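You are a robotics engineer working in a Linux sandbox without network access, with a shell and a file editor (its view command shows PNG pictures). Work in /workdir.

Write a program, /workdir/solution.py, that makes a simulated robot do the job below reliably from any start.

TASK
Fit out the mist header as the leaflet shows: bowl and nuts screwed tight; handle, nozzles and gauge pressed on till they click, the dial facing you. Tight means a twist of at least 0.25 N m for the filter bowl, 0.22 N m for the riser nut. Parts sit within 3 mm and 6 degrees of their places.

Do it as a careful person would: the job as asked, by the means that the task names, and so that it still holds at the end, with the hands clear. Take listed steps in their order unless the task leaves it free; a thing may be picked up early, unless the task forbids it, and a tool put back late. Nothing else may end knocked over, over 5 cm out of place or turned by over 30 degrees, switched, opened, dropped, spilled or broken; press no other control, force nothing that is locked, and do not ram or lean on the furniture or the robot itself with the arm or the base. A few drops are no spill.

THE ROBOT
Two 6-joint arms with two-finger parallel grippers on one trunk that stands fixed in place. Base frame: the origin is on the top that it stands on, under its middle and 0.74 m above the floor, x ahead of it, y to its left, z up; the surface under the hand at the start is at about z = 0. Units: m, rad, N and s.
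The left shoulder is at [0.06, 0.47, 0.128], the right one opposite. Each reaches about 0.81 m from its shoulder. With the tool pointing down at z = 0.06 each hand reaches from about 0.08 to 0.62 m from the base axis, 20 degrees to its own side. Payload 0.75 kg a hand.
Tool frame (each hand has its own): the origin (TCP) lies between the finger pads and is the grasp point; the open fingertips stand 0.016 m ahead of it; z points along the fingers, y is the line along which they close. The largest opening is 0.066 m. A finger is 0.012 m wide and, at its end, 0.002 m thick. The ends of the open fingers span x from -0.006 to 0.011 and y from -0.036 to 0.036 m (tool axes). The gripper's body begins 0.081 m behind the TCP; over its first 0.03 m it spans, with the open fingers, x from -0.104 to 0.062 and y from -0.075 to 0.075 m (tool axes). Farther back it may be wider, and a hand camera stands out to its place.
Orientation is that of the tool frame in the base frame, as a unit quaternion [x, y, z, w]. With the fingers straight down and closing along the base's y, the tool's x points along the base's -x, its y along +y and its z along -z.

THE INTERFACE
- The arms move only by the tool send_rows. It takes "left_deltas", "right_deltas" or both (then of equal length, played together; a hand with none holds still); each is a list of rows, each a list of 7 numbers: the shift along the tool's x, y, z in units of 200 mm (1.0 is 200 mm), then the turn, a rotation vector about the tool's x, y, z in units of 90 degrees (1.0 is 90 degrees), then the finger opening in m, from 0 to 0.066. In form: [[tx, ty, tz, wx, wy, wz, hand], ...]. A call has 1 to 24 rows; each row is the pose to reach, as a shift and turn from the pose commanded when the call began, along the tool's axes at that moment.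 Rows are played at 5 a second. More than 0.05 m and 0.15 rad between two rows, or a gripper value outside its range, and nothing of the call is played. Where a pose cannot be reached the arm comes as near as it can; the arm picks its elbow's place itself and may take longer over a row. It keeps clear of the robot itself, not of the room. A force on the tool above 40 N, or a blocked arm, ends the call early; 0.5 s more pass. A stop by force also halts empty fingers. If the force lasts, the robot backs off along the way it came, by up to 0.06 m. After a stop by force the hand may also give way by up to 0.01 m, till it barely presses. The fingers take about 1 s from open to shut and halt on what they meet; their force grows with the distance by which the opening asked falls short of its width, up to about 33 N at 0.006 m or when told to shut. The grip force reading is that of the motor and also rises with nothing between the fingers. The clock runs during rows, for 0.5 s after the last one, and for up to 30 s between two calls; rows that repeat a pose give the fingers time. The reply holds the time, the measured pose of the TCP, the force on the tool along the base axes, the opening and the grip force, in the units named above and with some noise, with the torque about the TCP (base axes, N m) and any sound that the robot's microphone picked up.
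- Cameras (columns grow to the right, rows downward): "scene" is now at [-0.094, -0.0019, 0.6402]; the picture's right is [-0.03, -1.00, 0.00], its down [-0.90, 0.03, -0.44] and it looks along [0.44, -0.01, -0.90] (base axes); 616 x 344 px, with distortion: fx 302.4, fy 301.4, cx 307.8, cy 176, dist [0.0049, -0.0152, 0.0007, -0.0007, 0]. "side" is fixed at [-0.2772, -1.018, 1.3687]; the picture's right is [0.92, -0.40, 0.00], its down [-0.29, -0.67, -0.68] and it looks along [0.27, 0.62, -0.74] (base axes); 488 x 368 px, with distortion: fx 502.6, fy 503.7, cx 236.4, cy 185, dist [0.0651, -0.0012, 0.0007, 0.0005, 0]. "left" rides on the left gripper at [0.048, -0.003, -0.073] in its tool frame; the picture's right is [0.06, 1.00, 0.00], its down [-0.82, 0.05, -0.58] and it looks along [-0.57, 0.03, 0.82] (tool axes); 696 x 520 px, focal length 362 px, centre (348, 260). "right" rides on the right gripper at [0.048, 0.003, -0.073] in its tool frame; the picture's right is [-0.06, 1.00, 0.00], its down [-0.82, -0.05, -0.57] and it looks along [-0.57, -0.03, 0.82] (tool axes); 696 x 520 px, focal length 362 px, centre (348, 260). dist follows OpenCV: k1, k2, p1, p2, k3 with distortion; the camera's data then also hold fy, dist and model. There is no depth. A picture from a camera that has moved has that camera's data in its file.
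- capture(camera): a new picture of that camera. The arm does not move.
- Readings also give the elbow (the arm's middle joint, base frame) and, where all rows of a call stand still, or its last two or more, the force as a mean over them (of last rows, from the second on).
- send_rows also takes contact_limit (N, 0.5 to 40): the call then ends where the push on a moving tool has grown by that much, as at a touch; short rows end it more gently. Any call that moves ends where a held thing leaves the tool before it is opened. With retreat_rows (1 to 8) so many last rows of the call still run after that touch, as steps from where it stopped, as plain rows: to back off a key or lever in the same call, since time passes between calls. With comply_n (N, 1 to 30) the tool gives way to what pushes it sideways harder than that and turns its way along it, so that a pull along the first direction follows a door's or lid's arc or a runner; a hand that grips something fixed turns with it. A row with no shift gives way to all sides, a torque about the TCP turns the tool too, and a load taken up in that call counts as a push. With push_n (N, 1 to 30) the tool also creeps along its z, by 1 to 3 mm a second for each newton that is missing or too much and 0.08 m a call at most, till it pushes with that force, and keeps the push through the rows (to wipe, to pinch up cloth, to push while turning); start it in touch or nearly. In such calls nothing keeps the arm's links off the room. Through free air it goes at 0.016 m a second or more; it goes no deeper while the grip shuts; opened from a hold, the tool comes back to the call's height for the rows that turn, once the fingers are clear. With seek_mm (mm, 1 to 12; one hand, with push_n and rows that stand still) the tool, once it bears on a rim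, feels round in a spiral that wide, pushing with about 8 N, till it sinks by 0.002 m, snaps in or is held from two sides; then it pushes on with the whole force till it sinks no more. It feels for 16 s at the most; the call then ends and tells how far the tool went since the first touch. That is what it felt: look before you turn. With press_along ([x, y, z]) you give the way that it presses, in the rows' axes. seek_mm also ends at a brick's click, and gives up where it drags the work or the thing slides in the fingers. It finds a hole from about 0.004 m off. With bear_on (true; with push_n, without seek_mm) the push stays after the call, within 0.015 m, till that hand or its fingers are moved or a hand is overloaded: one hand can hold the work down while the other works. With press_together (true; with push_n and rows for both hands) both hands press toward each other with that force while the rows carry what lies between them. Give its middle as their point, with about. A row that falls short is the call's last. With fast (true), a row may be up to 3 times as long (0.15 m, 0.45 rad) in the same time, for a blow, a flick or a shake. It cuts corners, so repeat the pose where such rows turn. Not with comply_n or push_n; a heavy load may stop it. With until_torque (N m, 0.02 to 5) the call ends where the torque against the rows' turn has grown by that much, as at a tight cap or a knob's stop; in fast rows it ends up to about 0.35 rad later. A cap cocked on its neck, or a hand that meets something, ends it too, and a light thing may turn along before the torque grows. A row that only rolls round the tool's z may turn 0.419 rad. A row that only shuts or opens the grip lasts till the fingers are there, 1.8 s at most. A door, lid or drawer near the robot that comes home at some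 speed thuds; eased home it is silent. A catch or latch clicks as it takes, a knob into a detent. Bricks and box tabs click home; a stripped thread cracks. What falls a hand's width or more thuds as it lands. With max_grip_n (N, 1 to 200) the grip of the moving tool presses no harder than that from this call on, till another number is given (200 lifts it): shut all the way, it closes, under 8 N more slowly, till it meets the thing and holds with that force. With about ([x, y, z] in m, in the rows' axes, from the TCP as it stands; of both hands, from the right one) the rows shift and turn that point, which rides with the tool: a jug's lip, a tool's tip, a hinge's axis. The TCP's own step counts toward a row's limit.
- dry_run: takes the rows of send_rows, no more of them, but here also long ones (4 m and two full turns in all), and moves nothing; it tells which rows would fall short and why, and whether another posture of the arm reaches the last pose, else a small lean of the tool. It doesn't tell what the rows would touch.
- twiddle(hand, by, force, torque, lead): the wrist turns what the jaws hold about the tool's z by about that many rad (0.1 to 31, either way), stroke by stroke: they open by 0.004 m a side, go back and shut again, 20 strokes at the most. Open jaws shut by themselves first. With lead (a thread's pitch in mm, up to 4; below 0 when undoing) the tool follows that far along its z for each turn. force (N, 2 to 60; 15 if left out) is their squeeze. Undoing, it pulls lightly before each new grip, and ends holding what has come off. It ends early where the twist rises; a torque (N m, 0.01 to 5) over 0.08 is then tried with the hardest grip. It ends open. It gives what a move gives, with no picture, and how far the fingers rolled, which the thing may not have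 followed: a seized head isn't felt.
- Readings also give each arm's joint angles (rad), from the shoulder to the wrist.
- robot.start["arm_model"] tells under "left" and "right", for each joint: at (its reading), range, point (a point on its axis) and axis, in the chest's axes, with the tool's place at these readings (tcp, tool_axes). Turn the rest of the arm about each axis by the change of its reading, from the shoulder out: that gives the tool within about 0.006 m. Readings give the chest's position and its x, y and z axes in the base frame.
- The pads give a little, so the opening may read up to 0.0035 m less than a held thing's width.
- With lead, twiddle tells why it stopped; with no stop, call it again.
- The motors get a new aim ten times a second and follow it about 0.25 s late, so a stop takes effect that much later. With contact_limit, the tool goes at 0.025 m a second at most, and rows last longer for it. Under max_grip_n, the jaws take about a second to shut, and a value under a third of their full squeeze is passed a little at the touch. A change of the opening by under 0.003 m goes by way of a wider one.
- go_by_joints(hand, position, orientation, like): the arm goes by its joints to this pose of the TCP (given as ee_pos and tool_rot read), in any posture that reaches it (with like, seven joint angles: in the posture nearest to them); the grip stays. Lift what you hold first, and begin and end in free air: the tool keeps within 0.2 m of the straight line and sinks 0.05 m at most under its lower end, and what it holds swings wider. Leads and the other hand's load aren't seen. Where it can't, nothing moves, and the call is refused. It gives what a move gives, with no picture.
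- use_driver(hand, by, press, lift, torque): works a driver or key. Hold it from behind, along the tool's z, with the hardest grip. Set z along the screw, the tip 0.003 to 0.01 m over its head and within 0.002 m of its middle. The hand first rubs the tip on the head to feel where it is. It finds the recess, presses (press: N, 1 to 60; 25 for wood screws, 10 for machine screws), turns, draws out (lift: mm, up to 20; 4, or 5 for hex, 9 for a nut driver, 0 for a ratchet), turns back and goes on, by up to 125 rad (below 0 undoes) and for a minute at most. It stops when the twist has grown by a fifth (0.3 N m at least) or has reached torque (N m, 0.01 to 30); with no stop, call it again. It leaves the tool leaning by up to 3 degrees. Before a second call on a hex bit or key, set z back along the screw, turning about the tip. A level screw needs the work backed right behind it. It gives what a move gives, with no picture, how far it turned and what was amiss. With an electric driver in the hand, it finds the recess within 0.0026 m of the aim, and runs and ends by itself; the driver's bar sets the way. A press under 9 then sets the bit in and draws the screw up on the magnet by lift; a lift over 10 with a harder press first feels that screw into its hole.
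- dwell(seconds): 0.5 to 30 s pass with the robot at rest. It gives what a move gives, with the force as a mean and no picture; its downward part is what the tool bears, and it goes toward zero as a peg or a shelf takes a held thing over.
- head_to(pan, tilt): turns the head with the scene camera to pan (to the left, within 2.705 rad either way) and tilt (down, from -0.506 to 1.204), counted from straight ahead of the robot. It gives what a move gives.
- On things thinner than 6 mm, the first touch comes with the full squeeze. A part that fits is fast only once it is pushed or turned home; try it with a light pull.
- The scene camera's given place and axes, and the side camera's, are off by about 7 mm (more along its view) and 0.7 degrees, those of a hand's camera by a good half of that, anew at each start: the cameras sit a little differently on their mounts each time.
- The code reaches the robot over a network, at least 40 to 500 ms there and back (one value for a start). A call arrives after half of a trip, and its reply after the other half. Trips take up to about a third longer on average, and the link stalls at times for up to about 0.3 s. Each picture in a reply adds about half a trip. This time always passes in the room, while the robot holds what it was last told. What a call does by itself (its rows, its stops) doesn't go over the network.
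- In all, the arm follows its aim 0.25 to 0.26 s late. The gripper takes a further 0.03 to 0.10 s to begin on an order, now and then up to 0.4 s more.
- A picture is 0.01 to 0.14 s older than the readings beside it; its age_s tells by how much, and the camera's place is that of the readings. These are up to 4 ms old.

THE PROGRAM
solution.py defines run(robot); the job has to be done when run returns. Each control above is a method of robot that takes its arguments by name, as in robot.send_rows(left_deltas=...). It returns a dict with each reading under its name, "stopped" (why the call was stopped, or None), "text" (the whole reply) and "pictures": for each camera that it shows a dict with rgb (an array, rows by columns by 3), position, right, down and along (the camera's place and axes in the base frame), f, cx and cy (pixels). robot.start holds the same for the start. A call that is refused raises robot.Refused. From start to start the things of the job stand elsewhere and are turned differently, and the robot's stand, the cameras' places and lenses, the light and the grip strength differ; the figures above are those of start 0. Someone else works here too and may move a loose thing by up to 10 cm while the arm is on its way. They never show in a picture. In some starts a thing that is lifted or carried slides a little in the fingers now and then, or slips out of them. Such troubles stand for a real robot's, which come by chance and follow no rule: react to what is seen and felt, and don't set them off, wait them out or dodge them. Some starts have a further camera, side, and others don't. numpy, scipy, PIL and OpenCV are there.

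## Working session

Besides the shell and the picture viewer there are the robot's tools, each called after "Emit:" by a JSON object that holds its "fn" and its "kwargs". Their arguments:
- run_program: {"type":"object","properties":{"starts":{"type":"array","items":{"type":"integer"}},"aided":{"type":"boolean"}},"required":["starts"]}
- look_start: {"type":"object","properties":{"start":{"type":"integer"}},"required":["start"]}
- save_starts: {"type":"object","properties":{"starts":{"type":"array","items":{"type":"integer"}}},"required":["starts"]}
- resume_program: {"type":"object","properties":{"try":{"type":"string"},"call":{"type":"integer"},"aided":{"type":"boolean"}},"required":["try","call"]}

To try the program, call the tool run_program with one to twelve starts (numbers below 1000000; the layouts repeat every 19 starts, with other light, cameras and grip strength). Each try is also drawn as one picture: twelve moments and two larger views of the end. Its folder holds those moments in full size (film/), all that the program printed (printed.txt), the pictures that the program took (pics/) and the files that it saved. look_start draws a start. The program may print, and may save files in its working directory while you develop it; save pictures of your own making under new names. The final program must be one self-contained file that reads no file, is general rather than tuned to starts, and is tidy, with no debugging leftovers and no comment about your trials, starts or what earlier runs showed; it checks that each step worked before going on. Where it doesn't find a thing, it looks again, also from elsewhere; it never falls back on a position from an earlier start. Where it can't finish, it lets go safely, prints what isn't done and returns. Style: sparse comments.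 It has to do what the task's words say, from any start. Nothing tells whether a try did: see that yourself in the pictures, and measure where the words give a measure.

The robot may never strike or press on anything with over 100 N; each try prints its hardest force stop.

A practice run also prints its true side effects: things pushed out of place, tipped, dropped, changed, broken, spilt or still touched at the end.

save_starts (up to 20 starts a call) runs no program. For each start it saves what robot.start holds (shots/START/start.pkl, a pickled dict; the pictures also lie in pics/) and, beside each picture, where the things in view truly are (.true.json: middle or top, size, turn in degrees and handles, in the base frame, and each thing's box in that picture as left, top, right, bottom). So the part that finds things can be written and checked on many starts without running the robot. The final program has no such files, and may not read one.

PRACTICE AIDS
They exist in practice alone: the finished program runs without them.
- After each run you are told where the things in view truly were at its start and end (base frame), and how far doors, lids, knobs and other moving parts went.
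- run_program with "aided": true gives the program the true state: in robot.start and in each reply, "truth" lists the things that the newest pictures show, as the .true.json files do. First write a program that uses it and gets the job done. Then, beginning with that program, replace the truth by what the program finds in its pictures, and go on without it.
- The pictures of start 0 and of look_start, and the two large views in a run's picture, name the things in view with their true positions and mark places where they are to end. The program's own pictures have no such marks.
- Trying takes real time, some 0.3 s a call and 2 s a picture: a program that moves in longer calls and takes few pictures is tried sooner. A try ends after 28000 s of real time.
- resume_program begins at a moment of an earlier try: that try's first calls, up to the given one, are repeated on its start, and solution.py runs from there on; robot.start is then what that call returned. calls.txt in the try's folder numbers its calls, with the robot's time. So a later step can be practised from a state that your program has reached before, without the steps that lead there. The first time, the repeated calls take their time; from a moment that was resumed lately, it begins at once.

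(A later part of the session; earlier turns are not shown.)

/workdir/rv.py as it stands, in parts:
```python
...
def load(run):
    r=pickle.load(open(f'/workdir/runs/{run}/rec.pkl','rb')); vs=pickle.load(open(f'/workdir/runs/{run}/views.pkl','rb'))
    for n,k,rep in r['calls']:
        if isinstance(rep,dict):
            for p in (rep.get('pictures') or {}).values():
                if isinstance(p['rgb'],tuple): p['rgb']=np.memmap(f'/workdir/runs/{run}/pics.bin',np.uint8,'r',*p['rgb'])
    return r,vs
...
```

Emit:
{"fn": "run_program", "kwargs": {"starts": [122,114,117,118,119,120,121,123,124,125], "aided": true}}

```text
start 122: the program ran to its end; ended at 296 s after 108 calls; force stops 0; side effects: none; picture: runs/028_start122/film.png
truly, at the start (base frame, m): filter seal middle [0.182, 0.34, 0.021], turned -96.0 degrees; filter screen middle [0.219, 0.117, 0.039], turned 32.0 degrees; riser middle [0.213, -0.054, 0.056], turned -77.0 degrees; riser middle [0.224, -0.097, 0.056], turned -77.0 degrees; riser middle [0.234, -0.141, 0.056], turned -77.0 degrees; valve handle middle [0.41, 0.11, 0.01], turned -108.0 degrees; filter bowl middle [0.238, 0.194, 0.043], turned 88.0 degrees; pressure gauge middle [0.434, -0.053, 0.04], turned 71.0 degrees; riser nut middle [0.076, -0.178, 0.01], turned -150.0 degrees; mist nozzle middle [0.216, -0.387, 0.016], turned -1.0 degrees; riser nut middle [0.444, -0.372, 0.01], turned -151.0 degrees; mist nozzle middle [0.132, -0.24, 0.016], turned -92.0 degrees; riser nut middle [0.374, -0.236, 0.01], turned -108.0 degrees; mist nozzle middle [0.433, -0.279, 0.016], turned -45.0 degrees; fittings block middle [0.215, -0.063, 0.011], turned -77.0 degrees; leaflet middle [0.587, -0.033, 0.133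], turned -94.0 degrees
truly, at the end (base frame, m): filter seal middle [0.182, 0.34, 0.021], turned -96.0 degrees; filter screen middle [0.219, 0.117, 0.039], turned 32.0 degrees; riser middle [0.213, -0.054, 0.056], turned -77.0 degrees; riser middle [0.224, -0.097, 0.056], turned -77.0 degrees; riser middle [0.234, -0.141, 0.056], turned -77.0 degrees; valve handle middle [0.41, 0.11, 0.01], turned -108.0 degrees; filter bowl middle [0.238, 0.194, 0.043], turned 88.0 degrees; pressure gauge middle [0.34, 0.075, 0.1], turned -90.0 degrees; riser nut middle [0.076, -0.178, 0.01], turned -150.0 degrees; mist nozzle middle [0.216, -0.387, 0.016], turned -1.0 degrees; riser nut middle [0.444, -0.372, 0.01], turned -151.0 degrees; mist nozzle middle [0.132, -0.24, 0.016], turned -92.0 degrees; riser nut middle [0.374, -0.236, 0.01], turned -108.0 degrees; mist nozzle middle [0.433, -0.279, 0.016], turned -45.0 degrees; seal rest middle [0.182, 0.34, 0.009], turned -96.0 degrees
All parts are fitted.

start 114: the program ran to its end; ended at 748 s after 186 calls; force stops 0; side effects: none; picture: runs/028_start114/film.png
truly, at the start (base frame, m): filter seal middle [0.13, 0.313, 0.021], turned -97.0 degrees; filter screen middle [0.4, 0.292, 0.039], turned 160.0 degrees; riser middle [0.232, -0.005, 0.056], turned -98.0 degrees; riser middle [0.226, -0.049, 0.056], turned -98.0 degrees; riser middle [0.22, -0.094, 0.056], turned -98.0 degrees; valve handle middle [0.107, 0.18, 0.01], turned 167.0 degrees; filter bowl middle [0.133, 0.008, 0.043], turned -166.0 degrees; pressure gauge middle [0.064, -0.096, 0.04], turned -1.0 degrees; riser nut middle [0.168, -0.213, 0.01], turned -79.0 degrees; mist nozzle middle [0.316, -0.224, 0.016], turned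 -137.0 degrees; riser nut middle [0.378, -0.228, 0.01], turned -157.0 degrees; mist nozzle middle [0.322, -0.316, 0.016], turned 50.0 degrees; riser nut middle [0.423, -0.049, 0.01], turned -155.0 degrees; mist nozzle middle [0.473, -0.026, 0.016], turned 81.0 degrees; fittings block middle [0.231, -0.015, 0.011], turned -98.0 degrees; leaflet middle [0.604, 0.022, 0.133], turned -88.0 degrees
truly, at the end (base frame, m): filter seal middle [0.13, 0.313, 0.021], turned -97.0 degrees; filter screen middle [0.4, 0.292, 0.039], turned 160.0 degrees; riser middle [0.232, -0.005, 0.056], turned -98.0 degrees; riser middle [0.226, -0.049, 0.056], turned -98.0 degrees; riser middle [0.22, -0.094, 0.056], turned -98.0 degrees; valve handle middle [0.107, 0.18, 0.01], turned 167.0 degrees; filter bowl middle [0.133, 0.008, 0.043], turned -166.0 degrees; pressure gauge middle [0.34, 0.125, 0.1], turned -90.0 degrees; riser nut middle [0.168, -0.213, 0.01], turned -79.0 degrees; mist nozzle middle [0.316, -0.224, 0.016], turned -137.0 degrees; riser nut middle [0.378, -0.228, 0.01], turned -157.0 degrees; mist nozzle middle [0.322, -0.316, 0.016], turned 50.0 degrees; riser nut middle [0.423, -0.049, 0.01], turned -155.0 degrees; mist nozzle middle [0.473, -0.026, 0.016], turned 81.0 degrees; seal rest middle [0.13, 0.313, 0.009], turned -97.0 degrees
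trouble at call 138 the gauge didn't go on
All parts are fitted.

start 117: the program ran to its end; ended at 912 s after 237 calls; force stops 0; side effects: none; picture: runs/028_start117/film.png
truly, at the start (base frame, m): filter seal middle [0.312, 0.457, 0.021], turned -71.0 degrees; filter screen middle [0.5, 0.545, 0.039], turned -97.0 degrees; riser middle [0.336, 0.011, 0.056], turned -91.0 degrees; riser middle [0.335, -0.034, 0.056], turned -91.0 degrees; riser middle [0.335, -0.079, 0.056], turned -91.0 degrees; valve handle middle [0.541, 0.183, 0.01], turned -113.0 degrees; filter bowl middle [0.162, 0.162, 0.043], turned -168.0 degrees; pressure gauge middle [0.289, 0.28, 0.04], turned -101.0 degrees; riser nut middle [0.262, 0.183, 0.01], turned 115.0 degrees; mist nozzle middle [0.336, -0.152, 0.016], turned 12.0 degrees; riser nut middle [0.279, -0.169, 0.01], turned 36.0 degrees; mist nozzle middle [0.321, -0.271, 0.016], turned 128.0 degrees; riser nut middle [0.241, -0.014, 0.01], turned -177.0 degrees; mist nozzle middle [0.547, 0.067, 0.016], turned 7.0 degrees; fittings block middle [0.336, 0.001, 0.011], turned -91.0 degrees; seal rest middle [0.312, 0.457, 0.009], turned -71.0 degrees
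truly, at the end (base frame, m): filter seal middle [0.312, 0.457, 0.021], turned -71.0 degrees; filter screen middle [0.5, 0.545, 0.039], turned -97.0 degrees; riser middle [0.336, 0.011, 0.056], turned -91.0 degrees; riser middle [0.335, -0.034, 0.056], turned -91.0 degrees; riser middle [0.335, -0.079, 0.056], turned -91.0 degrees; valve handle middle [0.541, 0.183, 0.01], turned -113.0 degrees; filter bowl middle [0.162, 0.162, 0.043], turned -168.0 degrees; pressure gauge middle [0.101, 0.246, 0.012], turned -180.0 degrees; riser nut middle [0.262, 0.183, 0.01], turned 115.0 degrees; mist nozzle middle [0.336, -0.152, 0.016], turned 12.0 degrees; riser nut middle [0.279, -0.169, 0.01], turned 36.0 degrees; mist nozzle middle [0.321, -0.271, 0.016], turned 128.0 degrees; riser nut middle [0.241, -0.014, 0.01], turned -177.0 degrees; mist nozzle middle [0.547, 0.067, 0.016], turned 7.0 degrees; seal rest middle [0.312, 0.457, 0.009], turned -71.0 degrees
trouble at call 50 the part slipped (drill)
trouble at call 74 the gauge isn't where it was
trouble at call 101 the gauge didn't stay where it was set down
trouble at call 166 no gauge was found
trouble at call 231 no gauge was found
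Stopped: no gauge was found. Not fitted: 1 gauge.

start 118: the program ran to its end; ended at 207 s after 85 calls; force stops 0; side effects: none; picture: runs/028_start118/film.png
truly, at the start (base frame, m): filter seal middle [0.189, 0.367, 0.021], turned -59.0 degrees; filter screen middle [0.39, 0.385, 0.039], turned 94.0 degrees; riser middle [0.183, -0.01, 0.056], turned -80.0 degrees; riser middle [0.19, -0.054, 0.056], turned -80.0 degrees; riser middle [0.198, -0.098, 0.056], turned -80.0 degrees; valve handle middle [0.482, 0.396, 0.01], turned 141.0 degrees; filter bowl middle [0.175, 0.243, 0.043], turned 56.0 degrees; pressure gauge middle [0.406, 0.146, 0.04], turned 63.0 degrees; riser nut middle [0.36, -0.201, 0.01], turned -141.0 degrees; mist nozzle middle [0.256, -0.262, 0.016], turned 84.0 degrees; riser nut middle [0.276, -0.145, 0.01], turned 57.0 degrees; mist nozzle middle [0.401, 0.044, 0.016], turned -59.0 degrees; riser nut middle [0.541, -0.173, 0.01], turned 100.0 degrees; mist nozzle middle [0.333, -0.275, 0.016], turned 114.0 degrees; fittings block middle [0.184, -0.019, 0.011], turned -80.0 degrees; seal rest middle [0.189, 0.367, 0.009], turned -59.0 degrees
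truly, at the end (base frame, m): filter seal middle [0.189, 0.367, 0.021], turned -59.0 degrees; filter screen middle [0.39, 0.385, 0.039], turned 94.0 degrees; riser middle [0.183, -0.01, 0.056], turned -80.0 degrees; riser middle [0.19, -0.054, 0.056], turned -80.0 degrees; riser middle [0.198, -0.098, 0.056], turned -80.0 degrees; valve handle middle [0.482, 0.396, 0.01], turned 141.0 degrees; filter bowl middle [0.175, 0.243, 0.043], turned 56.0 degrees; pressure gauge middle [0.426, 0.141, 0.012], turned 64.0 degrees; riser nut middle [0.36, -0.201, 0.01], turned -141.0 degrees; mist nozzle middle [0.256, -0.262, 0.016], turned 84.0 degrees; riser nut middle [0.276, -0.145, 0.01], turned 57.0 degrees; mist nozzle middle [0.401, 0.044, 0.016], turned -59.0 degrees; riser nut middle [0.541, -0.173, 0.01], turned 100.0 degrees; mist nozzle middle [0.333, -0.275, 0.016], turned 114.0 degrees; seal rest middle [0.189, 0.367, 0.009], turned -59.0 degrees
trouble at call 52 the part slipped (drill)
trouble at call 64 there is no room to take the gauge
trouble at call 67 there is no room to take the gauge
trouble at call 70 there is no room to take the gauge
trouble at call 73 there is no room to take the gauge
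trouble at call 75 there is no room to take the gauge
trouble at call 77 there is no room to take the gauge
trouble at call 80 there is no room to take the gauge
Stopped: there is no room to take the gauge. Not fitted: 1 gauge.

start 119: the program ran to its end; ended at 207 s after 77 calls; force stops 0; side effects: none; picture: runs/028_start119/film.png
truly, at the start (base frame, m): filter seal middle [0.262, 0.232, 0.021], turned -93.0 degrees; filter screen middle [0.247, 0.127, 0.039], turned 100.0 degrees; riser middle [0.278, -0.205, 0.056], turned -74.0 degrees; riser middle [0.29, -0.248, 0.056], turned -74.0 degrees; riser middle [0.302, -0.292, 0.056], turned -74.0 degrees; valve handle middle [0.158, 0.239, 0.01], turned -54.0 degrees; filter bowl middle [0.256, -0.019, 0.043], turned 170.0 degrees; pressure gauge middle [0.138, 0.008, 0.04], turned -163.0 degrees; riser nut middle [0.261, -0.408, 0.01], turned -44.0 degrees; mist nozzle middle [0.117, -0.267, 0.016], turned 81.0 degrees; riser nut middle [0.467, -0.366, 0.01], turned -133.0 degrees; mist nozzle middle [0.47, -0.25, 0.016], turned 38.0 degrees; riser nut middle [0.123, -0.13, 0.01], turned -105.0 degrees; mist nozzle middle [0.388, -0.397, 0.016], turned 148.0 degrees; fittings block middle [0.28, -0.215, 0.011], turned -74.0 degrees; seal rest middle [0.262, 0.232, 0.009], turned -93.0 degrees
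truly, at the end (base frame, m): filter seal middle [0.262, 0.232, 0.021], turned -93.0 degrees; filter screen middle [0.247, 0.127, 0.039], turned 100.0 degrees; riser middle [0.277, -0.205, 0.056], turned -74.0 degrees; riser middle [0.289, -0.249, 0.056], turned -74.0 degrees; riser middle [0.337, -0.267, 0.029], turned -52.0 degrees; valve handle middle [0.158, 0.239, 0.01], turned -54.0 degrees; filter bowl middle [0.256, -0.019, 0.043], turned 170.0 degrees; pressure gauge middle [0.138, 0.008, 0.04], turned -163.0 degrees; riser nut middle [0.261, -0.408, 0.01], turned -44.0 degrees; mist nozzle middle [0.117, -0.267, 0.016], turned 81.0 degrees; riser nut middle [0.467, -0.366, 0.01], turned -133.0 degrees; mist nozzle middle [0.47, -0.25, 0.016], turned 38.0 degrees; riser nut middle [0.123, -0.13, 0.01], turned -105.0 degrees; mist nozzle middle [0.388, -0.397, 0.016], turned 148.0 degrees; seal rest middle [0.262, 0.232, 0.009], turned -93.0 degrees; fittings block middle [0.28, -0.215, 0.011], turned -74.0 degrees
trouble at call 46 the part slipped (drill)
trouble at call 57 there is no room to take the riser
trouble at call 60 there is no room to take the riser
trouble at call 63 there is no room to take the riser
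trouble at call 66 there is no room to take the riser
trouble at call 69 there is no room to take the riser
trouble at call 71 there is no room to take the riser
trouble at call 73 there is no room to take the riser
Stopped: there is no room to take the riser. Not fitted: 1 riser.

start 120: the program ran to its end; ended at 334 s after 144 calls; force stops 0; side effects: none; picture: runs/028_start120/film.png
truly, at the start (base frame, m): filter seal middle [0.092, 0.282, 0.021], turned -63.0 degrees; filter screen middle [0.097, 0.196, 0.039], turned 126.0 degrees; riser middle [0.175, -0.118, 0.056], turned -102.0 degrees; riser middle [0.166, -0.162, 0.056], turned -102.0 degrees; riser middle [0.156, -0.206, 0.056], turned -102.0 degrees; valve handle middle [0.401, 0.251, 0.01], turned 131.0 degrees; filter bowl middle [0.181, 0.093, 0.043], turned 55.0 degrees; pressure gauge middle [0.028, 0.185, 0.04], turned -121.0 degrees; riser nut middle [0.161, -0.3, 0.01], turned 145.0 degrees; mist nozzle middle [0.383, -0.123, 0.016], turned 29.0 degrees; riser nut middle [-0.005, -0.322, 0.01], turned 17.0 degrees; mist nozzle middle [0.263, -0.242, 0.016], turned 67.0 degrees; riser nut middle [0.095, 0.042, 0.01], turned 166.0 degrees; mist nozzle middle [0.419, -0.161, 0.016], turned -88.0 degrees; leaflet middle [0.554, 0.115, 0.133], turned -93.0 degrees; fittings block middle [0.173, -0.128, 0.011], turned -102.0 degrees
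truly, at the end (base frame, m): filter seal middle [0.092, 0.282, 0.021], turned -63.0 degrees; filter screen middle [0.097, 0.196, 0.039], turned 126.0 degrees; riser middle [0.175, -0.118, 0.056], turned -102.0 degrees; riser middle [0.29, 0.001, 0.114], turned -161.0 degrees; riser middle [0.156, -0.206, 0.056], turned -102.0 degrees; valve handle middle [0.401, 0.251, 0.01], turned 131.0 degrees; filter bowl middle [0.181, 0.093, 0.043], turned 55.0 degrees; pressure gauge middle [0.028, 0.185, 0.04], turned -121.0 degrees; riser nut middle [0.161, -0.3, 0.01], turned 145.0 degrees; mist nozzle middle [0.383, -0.123, 0.016], turned 29.0 degrees; riser nut middle [-0.005, -0.322, 0.01], turned 17.0 degrees; mist nozzle middle [0.263, -0.242, 0.016], turned 67.0 degrees; riser nut middle [0.095, 0.042, 0.01], turned 166.0 degrees; mist nozzle middle [0.29, 0.0, 0.167], turned 53.0 degrees; seal rest middle [0.092, 0.282, 0.009], turned -63.0 degrees
trouble at call 72 the part slipped (drill)
All parts are fitted.

start 121: the program ran to its end; ended at 166 s after 53 calls; force stops 0; side effects: none; picture: runs/028_start121/film.png
truly, at the start (base frame, m): filter seal middle [0.061, 0.277, 0.021], turned -101.0 degrees; filter screen middle [0.329, 0.395, 0.039], turned -22.0 degrees; riser middle [0.155, -0.005, 0.056], turned -90.0 degrees; riser middle [0.155, -0.05, 0.056], turned -90.0 degrees; riser middle [0.155, -0.095, 0.056], turned -90.0 degrees; valve handle middle [0.385, 0.256, 0.01], turned 114.0 degrees; filter bowl middle [0.364, 0.151, 0.043], turned 70.0 degrees; pressure gauge middle [0.005, -0.118, 0.04], turned 119.0 degrees; riser nut middle [0.226, -0.048, 0.01], turned -89.0 degrees; mist nozzle middle [0.197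, -0.211, 0.016], turned -71.0 degrees; riser nut middle [0.355, -0.33, 0.01], turned -50.0 degrees; mist nozzle middle [0.079, 0.024, 0.016], turned -110.0 degrees; riser nut middle [0.277, -0.197, 0.01], turned -50.0 degrees; mist nozzle middle [0.337, -0.168, 0.016], turned -44.0 degrees; leaflet middle [0.541, 0.213, 0.133], turned -90.0 degrees; fittings block middle [0.155, -0.015, 0.011], turned -90.0 degrees
truly, at the end (base frame, m): filter seal middle [0.061, 0.277, 0.021], turned -101.0 degrees; filter screen middle [0.329, 0.395, 0.039], turned -22.0 degrees; riser middle [0.155, -0.005, 0.056], turned -90.0 degrees; riser middle [0.155, -0.05, 0.056], turned -90.0 degrees; riser middle [0.155, -0.095, 0.056], turned -90.0 degrees; valve handle middle [0.385, 0.256, 0.01], turned 114.0 degrees; filter bowl middle [0.364, 0.151, 0.043], turned 70.0 degrees; pressure gauge middle [0.005, -0.118, 0.04], turned 119.0 degrees; riser nut middle [0.226, -0.048, 0.01], turned -89.0 degrees; mist nozzle middle [0.197, -0.211, 0.016], turned -71.0 degrees; riser nut middle [0.355, -0.33, 0.01], turned -50.0 degrees; mist nozzle middle [0.079, 0.024, 0.016], turned -110.0 degrees; riser nut middle [0.277, -0.197, 0.01], turned -50.0 degrees; mist nozzle middle [0.337, -0.168, 0.016], turned -44.0 degrees; seal rest middle [0.061, 0.277, 0.009], turned -101.0 degrees
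trouble at call 32 there is no room to handle the screen
trouble at call 35 there is no room to handle the screen
trouble at call 38 there is no room to handle the screen
trouble at call 40 there is no room to handle the screen
trouble at call 42 there is no room to handle the screen
trouble at call 44 there is no room to handle the screen
trouble at call 46 there is no room to handle the screen
trouble at call 48 there is no room to handle the screen
Stopped: there is no room to handle the screen. Not fitted: 1 screen.

start 123: the program ran to its end; ended at 319 s after 156 calls; force stops 2, the hardest at 40 N; side effects: none; picture: runs/028_start123/film.png
truly, at the start (base frame, m): filter seal middle [0.282, 0.226, 0.021], turned -56.0 degrees; filter screen middle [0.164, 0.231, 0.039], turned -144.0 degrees; riser middle [0.335, -0.102, 0.056], turned -87.0 degrees; riser middle [0.338, -0.147, 0.056], turned -87.0 degrees; riser middle [0.34, -0.192, 0.056], turned -87.0 degrees; valve handle middle [0.542, 0.117, 0.01], turned -97.0 degrees; filter bowl middle [0.228, 0.12, 0.043], turned 126.0 degrees; pressure gauge middle [0.146, -0.049, 0.04], turned -45.0 degrees; riser nut middle [0.447, -0.33, 0.01], turned 135.0 degrees; mist nozzle middle [0.425, -0.275, 0.016], turned 92.0 degrees; riser nut middle [0.527, -0.045, 0.01], turned 151.0 degrees; mist nozzle middle [0.16, -0.267, 0.016], turned -116.0 degrees; riser nut middle [0.212, -0.17, 0.01], turned -9.0 degrees; mist nozzle middle [0.387, -0.407, 0.016], turned 167.0 degrees; fittings block middle [0.336, -0.112, 0.011], turned -87.0 degrees; seal rest middle [0.282, 0.226, 0.009], turned -56.0 degrees
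truly, at the end (base frame, m): filter seal middle [0.282, 0.226, 0.021], turned -56.0 degrees; filter screen middle [0.164, 0.231, 0.039], turned -144.0 degrees; riser middle [0.335, -0.102, 0.056], turned -87.0 degrees; riser middle [0.338, -0.147, 0.056], turned -87.0 degrees; riser middle [0.34, -0.192, 0.056], turned -87.0 degrees; valve handle middle [0.542, 0.117, 0.01], turned -97.0 degrees; filter bowl middle [0.44, 0.105, 0.121], turned -45.0 degrees; pressure gauge middle [0.146, -0.049, 0.04], turned -45.0 degrees; riser nut middle [0.447, -0.33, 0.01], turned 135.0 degrees; mist nozzle middle [0.425, -0.275, 0.016], turned 92.0 degrees; riser nut middle [0.527, -0.045, 0.01], turned 151.0 degrees; mist nozzle middle [0.16, -0.267, 0.016], turned -116.0 degrees; riser nut middle [0.212, -0.17, 0.01], turned -9.0 degrees; mist nozzle middle [0.387, -0.407, 0.016], turned 167.0 degrees; seal rest middle [0.282, 0.226, 0.009], turned -56.0 degrees
trouble at call 50 the part slipped (drill)
trouble at call 77 the bowl isn't in the fingers as it should be
trouble at call 81 stopped in row 2 (left hand): the force on the tool passed its limit at 40 N (the readings
trouble at call 87 the bowl isn't in the fingers as it should be
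trouble at call 103 the bowl isn't in the fingers as it should be
trouble at call 108 the bowl isn't in the fingers as it should be
trouble at call 109 stopped in row 4 (left hand): the force on the tool passed its limit at 40 N (the readings
trouble at call 115 the bowl isn't in the fingers as it should be
All parts are fitted.

start 124: the program ran to its end; ended at 331 s after 132 calls; force stops 0; side effects: none; picture: runs/028_start124/film.png
truly, at the start (base frame, m): filter seal middle [0.25, 0.303, 0.021], turned -125.0 degrees; filter screen middle [0.278, 0.208, 0.039], turned -88.0 degrees; riser middle [0.182, -0.005, 0.056], turned -105.0 degrees; riser middle [0.17, -0.049, 0.056], turned -105.0 degrees; riser middle [0.158, -0.092, 0.056], turned -105.0 degrees; valve handle middle [0.195, 0.158, 0.01], turned -103.0 degrees; filter bowl middle [0.489, 0.41, 0.043], turned -116.0 degrees; pressure gauge middle [0.461, 0.141, 0.04], turned 110.0 degrees; riser nut middle [0.479, -0.3, 0.01], turned -19.0 degrees; mist nozzle middle [0.288, -0.107, 0.016], turned 127.0 degrees; riser nut middle [0.413, -0.256, 0.01], turned -165.0 degrees; mist nozzle middle [0.13, -0.248, 0.016], turned 148.0 degrees; riser nut middle [0.4, -0.321, 0.01], turned -43.0 degrees; mist nozzle middle [0.281, -0.285, 0.016], turned -106.0 degrees; seal rest middle [0.25, 0.303, 0.009], turned -125.0 degrees; fittings block middle [0.18, -0.015, 0.011], turned -105.0 degrees
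truly, at the end (base frame, m): filter seal middle [0.25, 0.303, 0.021], turned -125.0 degrees; filter screen middle [0.278, 0.208, 0.039], turned -88.0 degrees; riser middle [0.389, 0.0, 0.114], turned -31.0 degrees; riser middle [0.17, -0.049, 0.056], turned -105.0 degrees; riser middle [0.158, -0.092, 0.056], turned -105.0 degrees; valve handle middle [0.195, 0.158, 0.01], turned -103.0 degrees; filter bowl middle [0.489, 0.41, 0.043], turned -116.0 degrees; pressure gauge middle [0.461, 0.141, 0.04], turned 110.0 degrees; riser nut middle [0.427, -0.228, 0.018], turned 82.0 degrees; mist nozzle middle [0.288, -0.107, 0.016], turned 127.0 degrees; riser nut middle [0.409, -0.257, 0.01], turned -165.0 degrees; mist nozzle middle [0.13, -0.248, 0.016], turned 148.0 degrees; riser nut middle [0.39, 0.0, 0.086], turned 16.0 degrees; mist nozzle middle [0.281, -0.285, 0.016], turned -106.0 degrees; seal rest middle [0.25, 0.303, 0.009], turned -125.0 degrees
trouble at call 79 the part slipped (drill)
All parts are fitted.

start 125: the program ran to its end; ended at 534 s after 245 calls; force stops 0; side effects: none; picture: runs/028_start125/film.png
truly, at the start (base frame, m): filter seal middle [0.328, 0.458, 0.021], turned -69.0 degrees; filter screen middle [0.612, 0.478, 0.039], turned 88.0 degrees; riser middle [0.305, 0.045, 0.056], turned -90.0 degrees; riser middle [0.305, 0.0, 0.056], turned -90.0 degrees; riser middle [0.305, -0.045, 0.056], turned -90.0 degrees; valve handle middle [0.44, 0.47, 0.01], turned 160.0 degrees; filter bowl middle [0.308, 0.331, 0.043], turned 2.0 degrees; pressure gauge middle [0.152, 0.081, 0.04], turned 89.0 degrees; riser nut middle [0.46, -0.179, 0.01], turned 37.0 degrees; mist nozzle middle [0.227, -0.169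, 0.016], turned 123.0 degrees; riser nut middle [0.222, 0.132, 0.01], turned -72.0 degrees; mist nozzle middle [0.347, -0.121, 0.016], turned 37.0 degrees; riser nut middle [0.379, -0.319, 0.01], turned -110.0 degrees; mist nozzle middle [0.362, 0.0, 0.016], turned -2.0 degrees; fittings block middle [0.305, 0.035, 0.011], turned -90.0 degrees; seal rest middle [0.328, 0.458, 0.009], turned -69.0 degrees
truly, at the end (base frame, m): filter seal middle [0.328, 0.458, 0.021], turned -69.0 degrees; filter screen middle [0.612, 0.478, 0.039], turned 88.0 degrees; riser middle [0.305, 0.045, 0.056], turned -90.0 degrees; riser middle [0.305, 0.0, 0.056], turned -90.0 degrees; riser middle [0.305, -0.045, 0.056], turned -90.0 degrees; valve handle middle [0.421, 0.495, 0.03], turned -105.0 degrees; filter bowl middle [0.308, 0.331, 0.043], turned 2.0 degrees; pressure gauge middle [0.152, 0.081, 0.04], turned 89.0 degrees; riser nut middle [0.46, -0.179, 0.01], turned 37.0 degrees; mist nozzle middle [0.227, -0.169, 0.016], turned 123.0 degrees; riser nut middle [0.222, 0.132, 0.01], turned -72.0 degrees; mist nozzle middle [0.347, -0.121, 0.016], turned 37.0 degrees; riser nut middle [0.379, -0.319, 0.01], turned -110.0 degrees; mist nozzle middle [0.362, 0.0, 0.016], turned -2.0 degrees; seal rest middle [0.328, 0.458, 0.009], turned -69.0 degrees
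trouble at call 49 the part slipped (drill)
trouble at call 111 no handle was found
trouble at call 174 no handle was found
trouble at call 239 no handle was found
Stopped: no handle was found. Not fitted: 1 handle.
```

```bash
cd /workdir; grep -v "settle\|  down" runs/028_start122/log.txt | sed -n '/MOVE/,$p' | cut -c1-230 | head -40; echo ------; grep -v "settle\|  down" runs/028_start114/log.txt | sed -n '/MOVE/,$p' | cut -c1-210 | head -90
```

```text
[32 87] === MOVE gauge right x None from [440.4 -50.7   0. ] to [132. -64.   0.] tilt 20 yaw -13
[40 137] check gauge True kept 0.81/257 [ 1.4 -1.2  1.5  0.   0.  -0.6] [442.  -49.2   1.6]
[46 144] load True 0.11/61 0.17/90 [-0.5  1.1  0.2 -1.1 -0.3  0.3] gap 48.8 TRUE [434. -53.] z29 tilt1 yaw71.0 is [441.1 -50.1  30.8]
[51 190] load True 0.91/530 0.91/527 [ 1.  -4.   2.5  4.   0.1 -1.3] gap 48.8 TRUE [123. -63.] z11 tilt4 yaw-121.0 is [129.5 -67.4  11.9]
[58 200] === MOVE gauge left x -25 from [131.1 -62.5  -0.7] to False tilt 7 yaw 150
[68 230] check gauge True kept 0.90/282 [ 2.1 -1.5 -2.8  0.   0.  -0.6] [133.8 -60.   -3.7]
[73 236] load True 0.94/493 0.94/494 [ 1.4  0.4 -1.5 -0.5  0.4 -0.2] gap 48.8 TRUE [123. -62.] z29 tilt0 yaw-120.0 is [131.1 -59.   26.9]
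[77 248] self True 0.88/482 [-0.7 -0.4  0.4 -0.1  0.   0.1]
[77 248] load True 0.91/503 0.91/503 [ 0.  0. -0. -0.  0. -0.] gap 48.8 TRUE [339.  75.] z86 tilt0 yaw-90.0 is [345.1  77.2  86.1]
[79 253] self True 0.87/481 [ 0.1  0.1 -0.3  0.  -0.  -0.1]
[79 253] load True 0.92/506 0.92/506 [ 0. -0. -0.  0.  0.  0.] gap 48.8 TRUE [339.  75.] z80 tilt0 yaw-90.0 is [345.5  77.   80.1]
[79 253] FORCED MISS
[88 264] self True 0.85/473 [ 0.1 -0.1  0.3 -0.1  0.   0.1]
[88 264] load True 0.08/47 0.92/505 [ 5.3  0.2 -0.8 -0.2  1.9  0.1] gap 48.8 TRUE [335.  75.] z86 tilt2 yaw-90.0 is [340.3  77.8  86.4]
[91 268] self True 0.88/490 [ 0.1 -0.1  0.1 -0.  -0.  -0.1]
[91 268] load True 0.89/496 0.90/497 [ 0. -0. -0.  0.  0.  0.] gap 48.8 TRUE [341.  74.] z86 tilt0 yaw-90.0 is [347.   76.6  85.6]
[93 270] self True 0.85/483 [-0.1 -0.  -0.1 -0.  -0.   0. ]
[93 270] load True 0.90/510 0.90/509 [ 0. -0. -0.  0.  0.  0.] gap 48.8 TRUE [340.  75.] z79 tilt0 yaw-90.0 is [345.7  77.5  79.3]
[96 274] load True 0.91/492 0.91/492 [-0.1  0.   0.1  0.  -0.1 -0. ] gap 48.8 TRUE [340.  75.] z63 tilt0 yaw-90.0 is [346.1  77.4  63.2]
[97 276]   press foot 61.2 [0.3 0.4 3.5]
[98 277]   < send_rows {} None ['heard: snap']
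[98 277]   press foot 60.1 [ 0.6 -0.1  9.1]
[99 278]   press foot 60.1 [ 0.3 -0.3 12.5]
[100 279]   press foot 60.0 [-1.1  1.1 15.2]
[101 279]   press foot 60.0 [-4.4  4.2 16.8]
[105 283] self True 0.89/420 [ 0.3  0.3  0.2 -0.   0.   0. ]
[105 283] confirm gauge 0.86/309 [-0.2  0.1  0.3 -0.1  0.4 -0. ] TRUE [340.  75.] z60 tilt0 yaw-90.0
[108 296] cpu 158.130644784 mem 193 wall {'go_by_joints': 55, 'send_rows': 419, 'head_to': 1, 'capture': 45}
------
[32 84] === MOVE gauge left x -25 from [ 64.  -95.8  -0. ] to False tilt 7 yaw 88
[42 130] check gauge True kept 0.82/163 [-0.1  0.1  0.8  0.   0.  -0.3] [ 68.  -94.8   1.4]
[49 139] load True 0.17/39 0.17/39 [ 0.7 -0.1 -0.5  0.2  0.2  0. ] gap 49.0 TRUE [ 65. -95.] z28 tilt0 yaw-1.0 is [ 67.9 -93.2  30. ]
[53 178] self True 0.84/491 [-0.9 -0.   0.1  0.2 -0.2  0. ]
[53 178] load True 0.22/47 0.18/38 [ 0.5 -1.1  0.2  1.3  0.6  0. ] gap 49.0 TRUE [339. 126.] z86 tilt0 yaw-90.0 is [341.2 129.4  86. ]
[55 204] self True 0.85/503 [-0.5 -0.2 -1.6 -0.2  0.1  0. ]
[55 204] load True 0.27/53 0.25/53 [ 0.1 -0.7  0.2  0.7  0.4  0. ] gap 49.0 TRUE [339. 125.] z75 tilt2 yaw-89.0 is [340.8 128.4  76.1]
[57 231] self True 0.86/498 [ 0.6 -0.1  1.6  0.2 -0.2 -0. ]
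[57 231] load True 0.21/44 0.20/41 [ 0.1 -0.3 -0.   0.3  0.1  0. ] gap 49.0 TRUE [340. 125.] z81 tilt2 yaw-89.0 is [341.7 128.7  81.7]
[59 259] self True 0.84/497 [-0.2  0.2 -0.9 -0.  -0.1 -0. ]
[59 259] load True 0.21/45 0.21/43 [-0.2 -0.9 -0.1  0.9 -0.2  0. ] gap 49.0 TRUE [340. 125.] z81 tilt3 yaw-89.0 is [341.5 128.4  82. ]
[59 259] FORCED MISS
[66 291] self True 0.83/492 [-0.   0.   0.6  0.1  0.  -0. ]
[66 291] load True 0.31/81 0.21/44 [ 3.7  1.6 -0.3 -1.6  0.3  0. ] gap 49.0 TRUE [343. 125.] z85 tilt3 yaw-90.0 is [344.3 127.   86.3]
[68 322] self True 0.86/506 [0.2 0.  0.  0.  0.1 0.1]
[68 322] load True 0.19/41 0.19/41 [-0.2  2.4  0.  -2.5 -0.2  0.1] gap 49.0 TRUE [341. 124.] z80 tilt3 yaw-90.0 is [342.4 124.2  81.1]
[71 354] self True 0.84/486 [-0.1  0.1  0.2 -0.1  0.  -0. ]
[71 354] load True 0.23/47 0.20/41 [ 0.1  1.3  0.2 -1.5  0.3  0. ] gap 49.0 TRUE [339. 126.] z89 tilt1 yaw-90.0 is [341.2 127.3  89.2]
[73 378] self True 0.85/480 [ 0.  -0.4 -0.3  0.2 -0.   0. ]
[73 378] load True 0.23/47 0.21/45 [ 0.1  0.6  0.  -0.6  0.2  0. ] gap 49.0 TRUE [341. 125.] z79 tilt3 yaw-90.0 is [342.6 126.7  79.5]
[82 414] self True 0.85/473 [-0.1  0.1  0.1 -0.1 -0.   0. ]
[82 414] load True 0.24/50 0.21/42 [ 0.1 -0.   0.1  0.1  0.2  0. ] gap 49.0 TRUE [340. 125.] z85 tilt3 yaw-90.0 is [341.  127.2  86.4]
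[84 440] self True 0.82/470 [ 0.1  0.3 -0.5  0.1  0.  -0. ]
[84 440] load True 0.25/51 0.18/38 [ 0.3  1.4 -0.2 -1.5  0.3  0. ] gap 49.0 TRUE [340. 126.] z78 tilt4 yaw-90.0 is [341.9 126.4  78.9]
[90 463] self True 0.86/483 [ 0.  -0.1  0.3 -0.1  0.  -0.1]
[90 463] load True 0.26/54 0.20/39 [-0.2 -1.2  0.2  1.3 -0.   0. ] gap 49.0 TRUE [340. 126.] z85 tilt5 yaw-90.0 is [341.2 128.8  86.9]
[92 484] self True 0.84/473 [-0.1 -0.1  0.2  0.  -0.   0.1]
[92 484] load True 0.26/54 0.18/36 [ 0.2 -0.1 -0.1  0.2  0.1 -0. ] gap 49.0 TRUE [340. 126.] z79 tilt4 yaw-90.0 is [341.9 127.7  80. ]
[99 510] self True 0.84/464 [ 0.1 -0.1  0.1 -0.  -0.1 -0.1]
[99 510] load True 0.27/55 0.20/40 [-0.2 -0.2  0.1  0.2 -0.1  0. ] gap 49.0 TRUE [339. 126.] z84 tilt4 yaw-90.0 is [340.4 128.4  85. ]
[101 537] self True 0.85/478 [ 0.2 -0.2 -0.1 -0.1  0.   0.1]
[101 537] load True 0.26/53 0.17/36 [ 0.2  0.2 -0.1 -0.2  0.1 -0. ] gap 49.0 TRUE [340. 126.] z79 tilt3 yaw-90.0 is [341.5 127.4  79.6]
[110 572] self True 0.84/471 [-0.5  0.1 -0.   0.1  0.  -0.1]
[110 572] load True 0.25/51 0.19/39 [-0.2 -0.   0.1  0.  -0.1  0. ] gap 49.0 TRUE [340. 126.] z86 tilt4 yaw-90.0 is [341.2 127.4  87.2]
[112 582] self True 0.83/475 [ 0.1  0.2 -0.3 -0.   0.   0. ]
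[112 582] load True 0.28/54 0.19/39 [ 0.2  0.3 -0.1 -0.3  0.1 -0. ] gap 49.0 TRUE [340. 126.] z78 tilt3 yaw-90.0 is [341.6 127.5  78.8]
[121 599] self True 0.84/472 [ 0.1  0.   0.4  0.  -0.   0. ]
[121 599] load True 0.22/48 0.19/37 [-1.4 -0.2  0.3  0.3 -1.1 -0. ] gap 49.0 TRUE [339. 127.] z87 tilt5 yaw-90.0 is [339.5 128.6  87.9]
[123 611] self True 0.85/481 [-0.3 -0.2 -0.2  0.  -0.  -0.1]
[123 611] load True 0.23/46 0.18/37 [-0.3 -0.5 -0.1  0.5 -0.4  0. ] gap 49.0 TRUE [340. 126.] z79 tilt4 yaw-90.0 is [341.  128.3  80.2]
[130 628] self True 0.85/482 [-0.1  0.1  0.2  0.   0.1  0.1]
[130 628] load True 0.21/44 0.20/38 [-0.1 -0.2 -0.   0.2 -0.2 -0. ] gap 49.0 TRUE [339. 126.] z86 tilt3 yaw-90.0 is [340.1 128.   87.1]
[132 641] self True 0.84/476 [ 0.2  0.2  0.  -0.  -0.   0. ]
[132 641] load True 0.21/45 0.19/40 [-0.2  1.2 -0.1 -1.4 -0.3  0. ] gap 49.0 TRUE [340. 126.] z79 tilt3 yaw-90.0 is [340.9 126.3  79.5]
[138 659] !!! TROUBLE the gauge didn't go on
[143 672] load True 0.13/29 0.13/29 [-1.9 -0.4  0.2  0.6 -1.7 -0.1] gap 49.0 TRUE [202. 104.] z11 tilt6 yaw-61.0 is [202.4 104.1  13.1]
[149 690] === MOVE gauge left x -25 from [201.5 106.1  -0.1] to False tilt 7 yaw -150
[156 707] check gauge True kept 0.89/289 [ 0.5  0.1 -0.5  0.   0.  -0. ] [202.2 106.4  -0.9]
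[164 716] load True 0.92/527 0.91/522 [ 1.8 -0.1 -1.2  0.1  0.3  0.1] gap 49.0 TRUE [199. 104.] z30 tilt0 yaw-61.0 is [199.6 105.4  30. ]
[167 722] self True 0.85/489 [ 0.1 -0.   0.2  0.1 -0.1 -0. ]
[167 722] load True 0.92/516 0.92/516 [ 0.1 -0.  -0.   0.   0.   0. ] gap 49.0 TRUE [339. 125.] z86 tilt0 yaw-90.0 is [339.7 127.9  86. ]
[169 724] self True 0.84/490 [ 0.2  0.  -0.5  0.  -0.   0. ]
[169 724] load True 0.92/520 0.92/520 [ 0.  0.  0. -0.  0. -0.] gap 49.0 TRUE [339. 125.] z80 tilt0 yaw-90.0 is [339.8 127.5  79.3]
[174 730] load True 0.93/511 0.93/510 [-0.  0. -0. -0. -0. -0.] gap 49.0 TRUE [340. 125.] z64 tilt0 yaw-90.0 is [340.4 127.5  63.4]
[175 731]   press foot 60.9 [ 0.7 -0.2  3.6]
[176 732]   < send_rows {} None ['heard: snap']
[176 732]   press foot 59.6 [-0.1 -2.1 10.8]
[177 733]   press foot 59.7 [-0.6  1.4 13.1]
[178 734]   press foot 59.5 [-1.5  0.9 14.8]
[179 735]   press foot 59.3 [-3.6  2.9 17.4]
[183 738] self True 0.86/432 [-0.1  0.2  0.4 -0.   0.   0.1]
[183 738] confirm gauge 0.83/305 [-0.3  0.   0.1 -0.   0.4  0.2] TRUE [340. 125.] z60 tilt0 yaw-90.0
[186 748] cpu 532.818430353 mem 195 wall {'go_by_joints': 415, 'send_rows': 964, 'head_to': 2, 'capture': 75}
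```

```bash
cd /workdir && grep -v "settle\|  down" runs/028_start123/log.txt | sed -n '/DROP/,$p' | cut -c1-220 | head -60; echo ------; grep -v "settle" runs/028_start117/log.txt | sed -n '/DROP/,$p' | cut -c1-210 | head -50
```

```text
[49 121] DROP at [216.1 141.6  47. ]
[50 122] !!! TROUBLE the part slipped (drill)
[58 135] found bowl(208,142) missing []
[62 148] found bowl(209,141) missing []
[62 148] === MOVE bowl left x -105 from [208.8 141.   -0.2] to False tilt 7 yaw 150
[68 156] check bowl True kept 0.71/228 [ 0.   0.1 -0.1  0.   0.   0. ] [209.1 141.5  -0.5]
[74 164] load True 0.77/310 0.77/313 [ 0.2 -0.1 -0.5  0.1  0.6 -0. ] gap 49.0 TRUE [207. 143.] z29 tilt0 yaw116.0 is [207.9 141.3  29.3]
[77 171] self True 0.87/375 [-0.  -0.2 -0.2 -0.1  0.1  0. ]
[77 171] load False 0.25/93 0.30/110 [0. 0. 0. 0. 0. 0.] gap 48.1 TRUE [440. 106.] z123 tilt2 yaw124.0 is [441.7 104.1 156.8]
[77 171] !!! TROUBLE the bowl isn't in the fingers as it should be
[81 186]   < send_rows {} stopped in row 2 (left hand): the force on the tool passed its limit at 40 N (the readings are from after the stop); the commanded pose is now the measured one ['stopped in row 2 (left hand): th
[81 186] !!! TROUBLE stopped in row 2 (left hand): the force on the tool passed its limit at 40 N (the readings are from after the stop); the commanded pose is now the measured one
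[87 201] load False 0.19/80 0.73/264 [0. 0. 0. 0. 0. 0.] gap 47.6 TRUE [256. 397.] z0 tilt0 yaw15.0 is [253.9 392.8  22.8]
[87 201] !!! TROUBLE the bowl isn't in the fingers as it should be
[93 209] === MOVE bowl left x -105 from [255.  393.5  -0.2] to False tilt -7 yaw 150
[99 219] check bowl True kept 0.72/201 [ 0.1  0.2  0.1  0.   0.  -0. ] [254.4 394.   -0.1]
[103 225] load False 0.15/58 0.26/100 [0. 0. 0. 0. 0. 0.] gap 48.3 TRUE [253. 398.] z0 tilt1 yaw14.0 is [254.  394.8  29.7]
[103 225] !!! TROUBLE the bowl isn't in the fingers as it should be
[108 233] load False 0.19/72 0.32/118 [0. 0. 0. 0. 0. 0.] gap 47.8 TRUE [325. 372.] z0 tilt0 yaw-31.0 is [324.9 366.9  24.9]
[108 233] !!! TROUBLE the bowl isn't in the fingers as it should be
[109 236]   < send_rows {} stopped in row 4 (left hand): the force on the tool passed its limit at 40 N (the readings are from after the stop); the commanded pose is now the measured one ['stopped in row 4 (left hand): t
[109 236] !!! TROUBLE stopped in row 4 (left hand): the force on the tool passed its limit at 40 N (the readings are from after the stop); the commanded pose is now the measured one
[115 250] load False 0.24/90 0.73/239 [0. 0. 0. 0. 0. 0.] gap 47.6 TRUE [278. 414.] z0 tilt0 yaw134.0 is [277.  415.6  18.5]
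[115 250] !!! TROUBLE the bowl isn't in the fingers as it should be
[121 258] === MOVE bowl left x -105 from [277.5 411.    0.1] to False tilt 7 yaw -75
[127 265] check bowl True kept 0.70/224 [-0.2  0.  -0.1  0.   0.  -0. ] [276.9 411.4  -0.3]
[131 271] load True 0.76/307 0.76/312 [-0.4  0.2  0.1 -0.2  0.5  0. ] gap 49.0 TRUE [279. 413.] z31 tilt0 yaw134.0 is [276.8 410.6  30.4]
[135 285] self True 0.80/52 [ 0.1 -0.6 -0.   0.1 -0.1  0. ]
[135 285] load True 0.80/288 0.83/302 [ 0.  -0.  -0.   0.1 -0.1 -0. ] gap 49.0 TRUE [441. 107.] z150 tilt0 yaw-45.0 is [442.6 106.7 150.4]
[137 288] self True 0.82/56 [-0.   0.1  0.2 -0.   0.  -0. ]
[137 288] load True 0.83/297 0.82/291 [-0.1  0.   0.  -0.  -0.2  0. ] gap 49.0 TRUE [440. 107.] z146 tilt0 yaw-45.0 is [441.9 106.2 146.1]
[152 306] self True 0.94/327 [-0.4  0.3  0.2 -0.   0.   0. ]
[152 306] confirm bowl 0.88/217 [ 0.3  0.  -0.8  0.2  0.3  0. ] TRUE [440. 105.] z78 tilt0 yaw-45.0
[153 306] self True 0.94/326 [ 0.1 -0.2  0.2 -0.  -0.   0. ]
[153 306] confirm bowl 0.90/223 [ 0.3 -0.  -0.7  0.3  0.3  0. ] TRUE [440. 105.] z78 tilt0 yaw-45.0
[156 319] cpu 90.935989657 mem 190 wall {'go_by_joints': 80, 'send_rows': 475, 'head_to': 3, 'capture': 59}
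------
[49 127] DROP at [260.3 292.1  52.9]
[50 128] !!! TROUBLE the part slipped (drill)
[57 140] found gauge(238,299) missing []
[63 174] check seal False GONE 0.79/11 [0. 0. 0. 0. 0. 0.] [306.4 464.2  18. ]
[63 174] found gauge(236,295) missing ['seal']
[68 198] check nozzle False kept 1.00/11 [0. 0. 0. 0. 0. 0.] [539.2  72.4  -0.1]
[68 198] found seal(309,466) gauge(324,338) missing []
[71 209] found gauge(299,344) missing []
[71 209] === MOVE gauge left x None from [298.7 344.2  11.5] to [228. 320.   0.] tilt 49 yaw 83
[74 228] found gauge(245,262) missing []
[74 228] !!! TROUBLE the gauge isn't where it was
[77 240] === MOVE gauge left x None from [244.9 261.7  11.8] to [ 60. 248.   0.] tilt -63 yaw 30
[81 256] check riser False kept 0.97/93 [0. 0. 0. 0. 0. 0.] [329.1  18.3   7.9]
[84 260] check gauge True kept 0.63/244 [ 0.1  0.6 -0.4  0.   0.   0. ] [244.1 258.4  11.1]
[89 267] load True 0.40/90 0.41/92 [-0.1  0.7 -2.5 -0.5  0.  -0.6] gap 48.4 TRUE [284. 286.] z30 tilt90 yaw-103.0 is [246.5 259.8  43.1]
[93 308] load True 0.45/111 0.45/112 [ 0.   0.   0.1  0.   0.1 -0. ] gap 48.4 TRUE [ 61. 250.] z12 tilt44 yaw-90.0 is [ 59.9 248.2  13.8]
[95 341]   down [-0.1 -0.2 -0.7] foot -3.8 [-0.2 -1.7  0.8]
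[96 342]   down [-0.2  0.4 -1.1] foot -7.1 [2.  1.3 1.3]
[97 343]   down [-0.8 -0.7 -0.8] foot -9.9 [0.9 0.3 0.5]
[101 346] check gauge False GONE 0.07/24 [0. 0. 0. 0. 0. 0.] [ 60. 248.   0.]
[101 346] !!! TROUBLE the gauge didn't stay where it was set down
[109 365] found gauge(94,293) missing []
[115 396] found gauge(127,280) missing []
[120 416] check nozzle False kept 1.00/11 [0. 0. 0. 0. 0. 0.] [539.2  72.4  -0.1]
[120 416] found gauge(130,285) missing []
[143 524] check riser False kept 0.97/85 [0. 0. 0. 0. 0. 0.] [327.8 -72.1   8. ]
[166 632] check nut False GONE 0.96/72 [0. 0. 0. 0. 0. 0.] [236.8  -6.7   0. ]
[166 632] check nut False GONE 1.00/68 [0. 0. 0. 0. 0. 0.] [258.2 189.9   0.2]
[166 632] check riser False kept 0.95/56 [0. 0. 0. 0. 0. 0.] [329.8 -26.8   7.9]
[166 632] check nut False GONE 0.96/64 [0. 0. 0. 0. 0. 0.] [ 272.2 -160.1    0. ]
[166 632] !!! TROUBLE no gauge was found
[174 676] found nut(273,-161) nut(236,-7) nut(256,189) gauge(110,292) missing []
[180 706] found gauge(130,277) missing []
[185 717] check nozzle False kept 0.92/11 [0. 0. 0. 0. 0. 0.] [539.2  72.4  -0.1]
[185 717] found gauge(129,286) missing []
[191 734] check nozzle False kept 0.61/31 [0. 0. 0. 0. 0. 0.] [539.2  72.4  -0.1]
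[208 795] check riser False kept 0.93/78 [0. 0. 0. 0. 0. 0.] [327.1 -73.3   8. ]
[231 885] check riser False kept 0.97/59 [0. 0. 0. 0. 0. 0.] [329.7 -26.4   8. ]
[231 885] check riser False kept 0.97/57 [0. 0. 0. 0. 0. 0.] [330.4  18.3   8. ]
[231 885] check nut False GONE 0.94/64 [0. 0. 0. 0. 0. 0.] [ 272.3 -159.6    0. ]
[231 885] check nut False GONE 0.92/69 [0. 0. 0. 0. 0. 0.] [236.6  -6.5   0. ]
[231 885] check nut False GONE 0.99/71 [0. 0. 0. 0. 0. 0.] [257.9 190.2   0. ]
[231 885] !!! TROUBLE no gauge was found
[237 912] cpu 498.612547181 mem 204 wall {'go_by_joints': 166, 'send_rows': 1045, 'head_to': 74, 'capture': 91}
```

```bash
cd /workdir && cat cl.py pm.py; python3 - <<'E'
import pickle,numpy as np
np.set_printoptions(precision=4,suppress=True,linewidth=200)
d=pickle.load(open('runs/028_start123/rec.pkl','rb'))
for i,(n,k,r) in enumerate(d['calls'],1):
    if 42<=i<=50 or 70<=i<=78 or 100<=i<=104 or 128<=i<=135:
        print(i,n,len(k.get('left_deltas',[])),'t%.1f'%r['time'],np.array(r['left_ee_pos']),'gap',r['left_finger_gap'],'F',r['left_finger_force'],r['left_force'],[l for l in r['text'].split('\n') if 'heard' in l or 'slid' in l])
E
```

```text
import sys
L=[l.split() for l in open(f'runs/{sys.argv[1]}/calls.txt')]; a=int(sys.argv[2])
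s='';p=0
for l in L:
    n,t=int(l[0]),float(l[1]); c={'go_by_joints':'g','send_rows':'s','capture':'C','head_to':'H'}[l[3]]
    d=t-p;p=t
    if n<a: continue
    if n%20==1: s+='\n%d(%.0f): '%(n,t)
    s+=c+('%.0f'%d if d>2.5 else '')+' '
print(s)
import sys,os,json,cv2,numpy as np
run=sys.argv[1]; a,b=map(int,sys.argv[2:4])
L=[l.split() for l in open(f'runs/{run}/calls.txt')]
caps=[int(l[0]) for l in L if l[3]=='capture']
ps=sorted(p for p in os.listdir(f'runs/{run}/pics') if p.endswith('png') and not p.startswith('000')); ps.sort(key=lambda p:int(p.split('_')[0]))
print(len(caps),len(ps))
ims=[]
for c,p in zip(caps,ps):
    if a<=c<=b:
        j=json.load(open(f'runs/{run}/pics/'+p[:-3]+'json')); print(c,p,j['position'],j['along'])
        im=cv2.resize(cv2.imread(f'runs/{run}/pics/'+p),(520,390)); cv2.putText(im,str(c),(5,20),0,.7,(0,255,255),2); ims.append(im)
while len(ims)%3: ims.append(ims[0]*0)
cv2.imwrite('view/a.png',np.vstack([np.hstack(ims[i:i+3]) for i in range(0,len(ims),3)]))Traceback (most recent call last):
  File "<stdin>", line 6, in <module>
KeyError: 'time'
```

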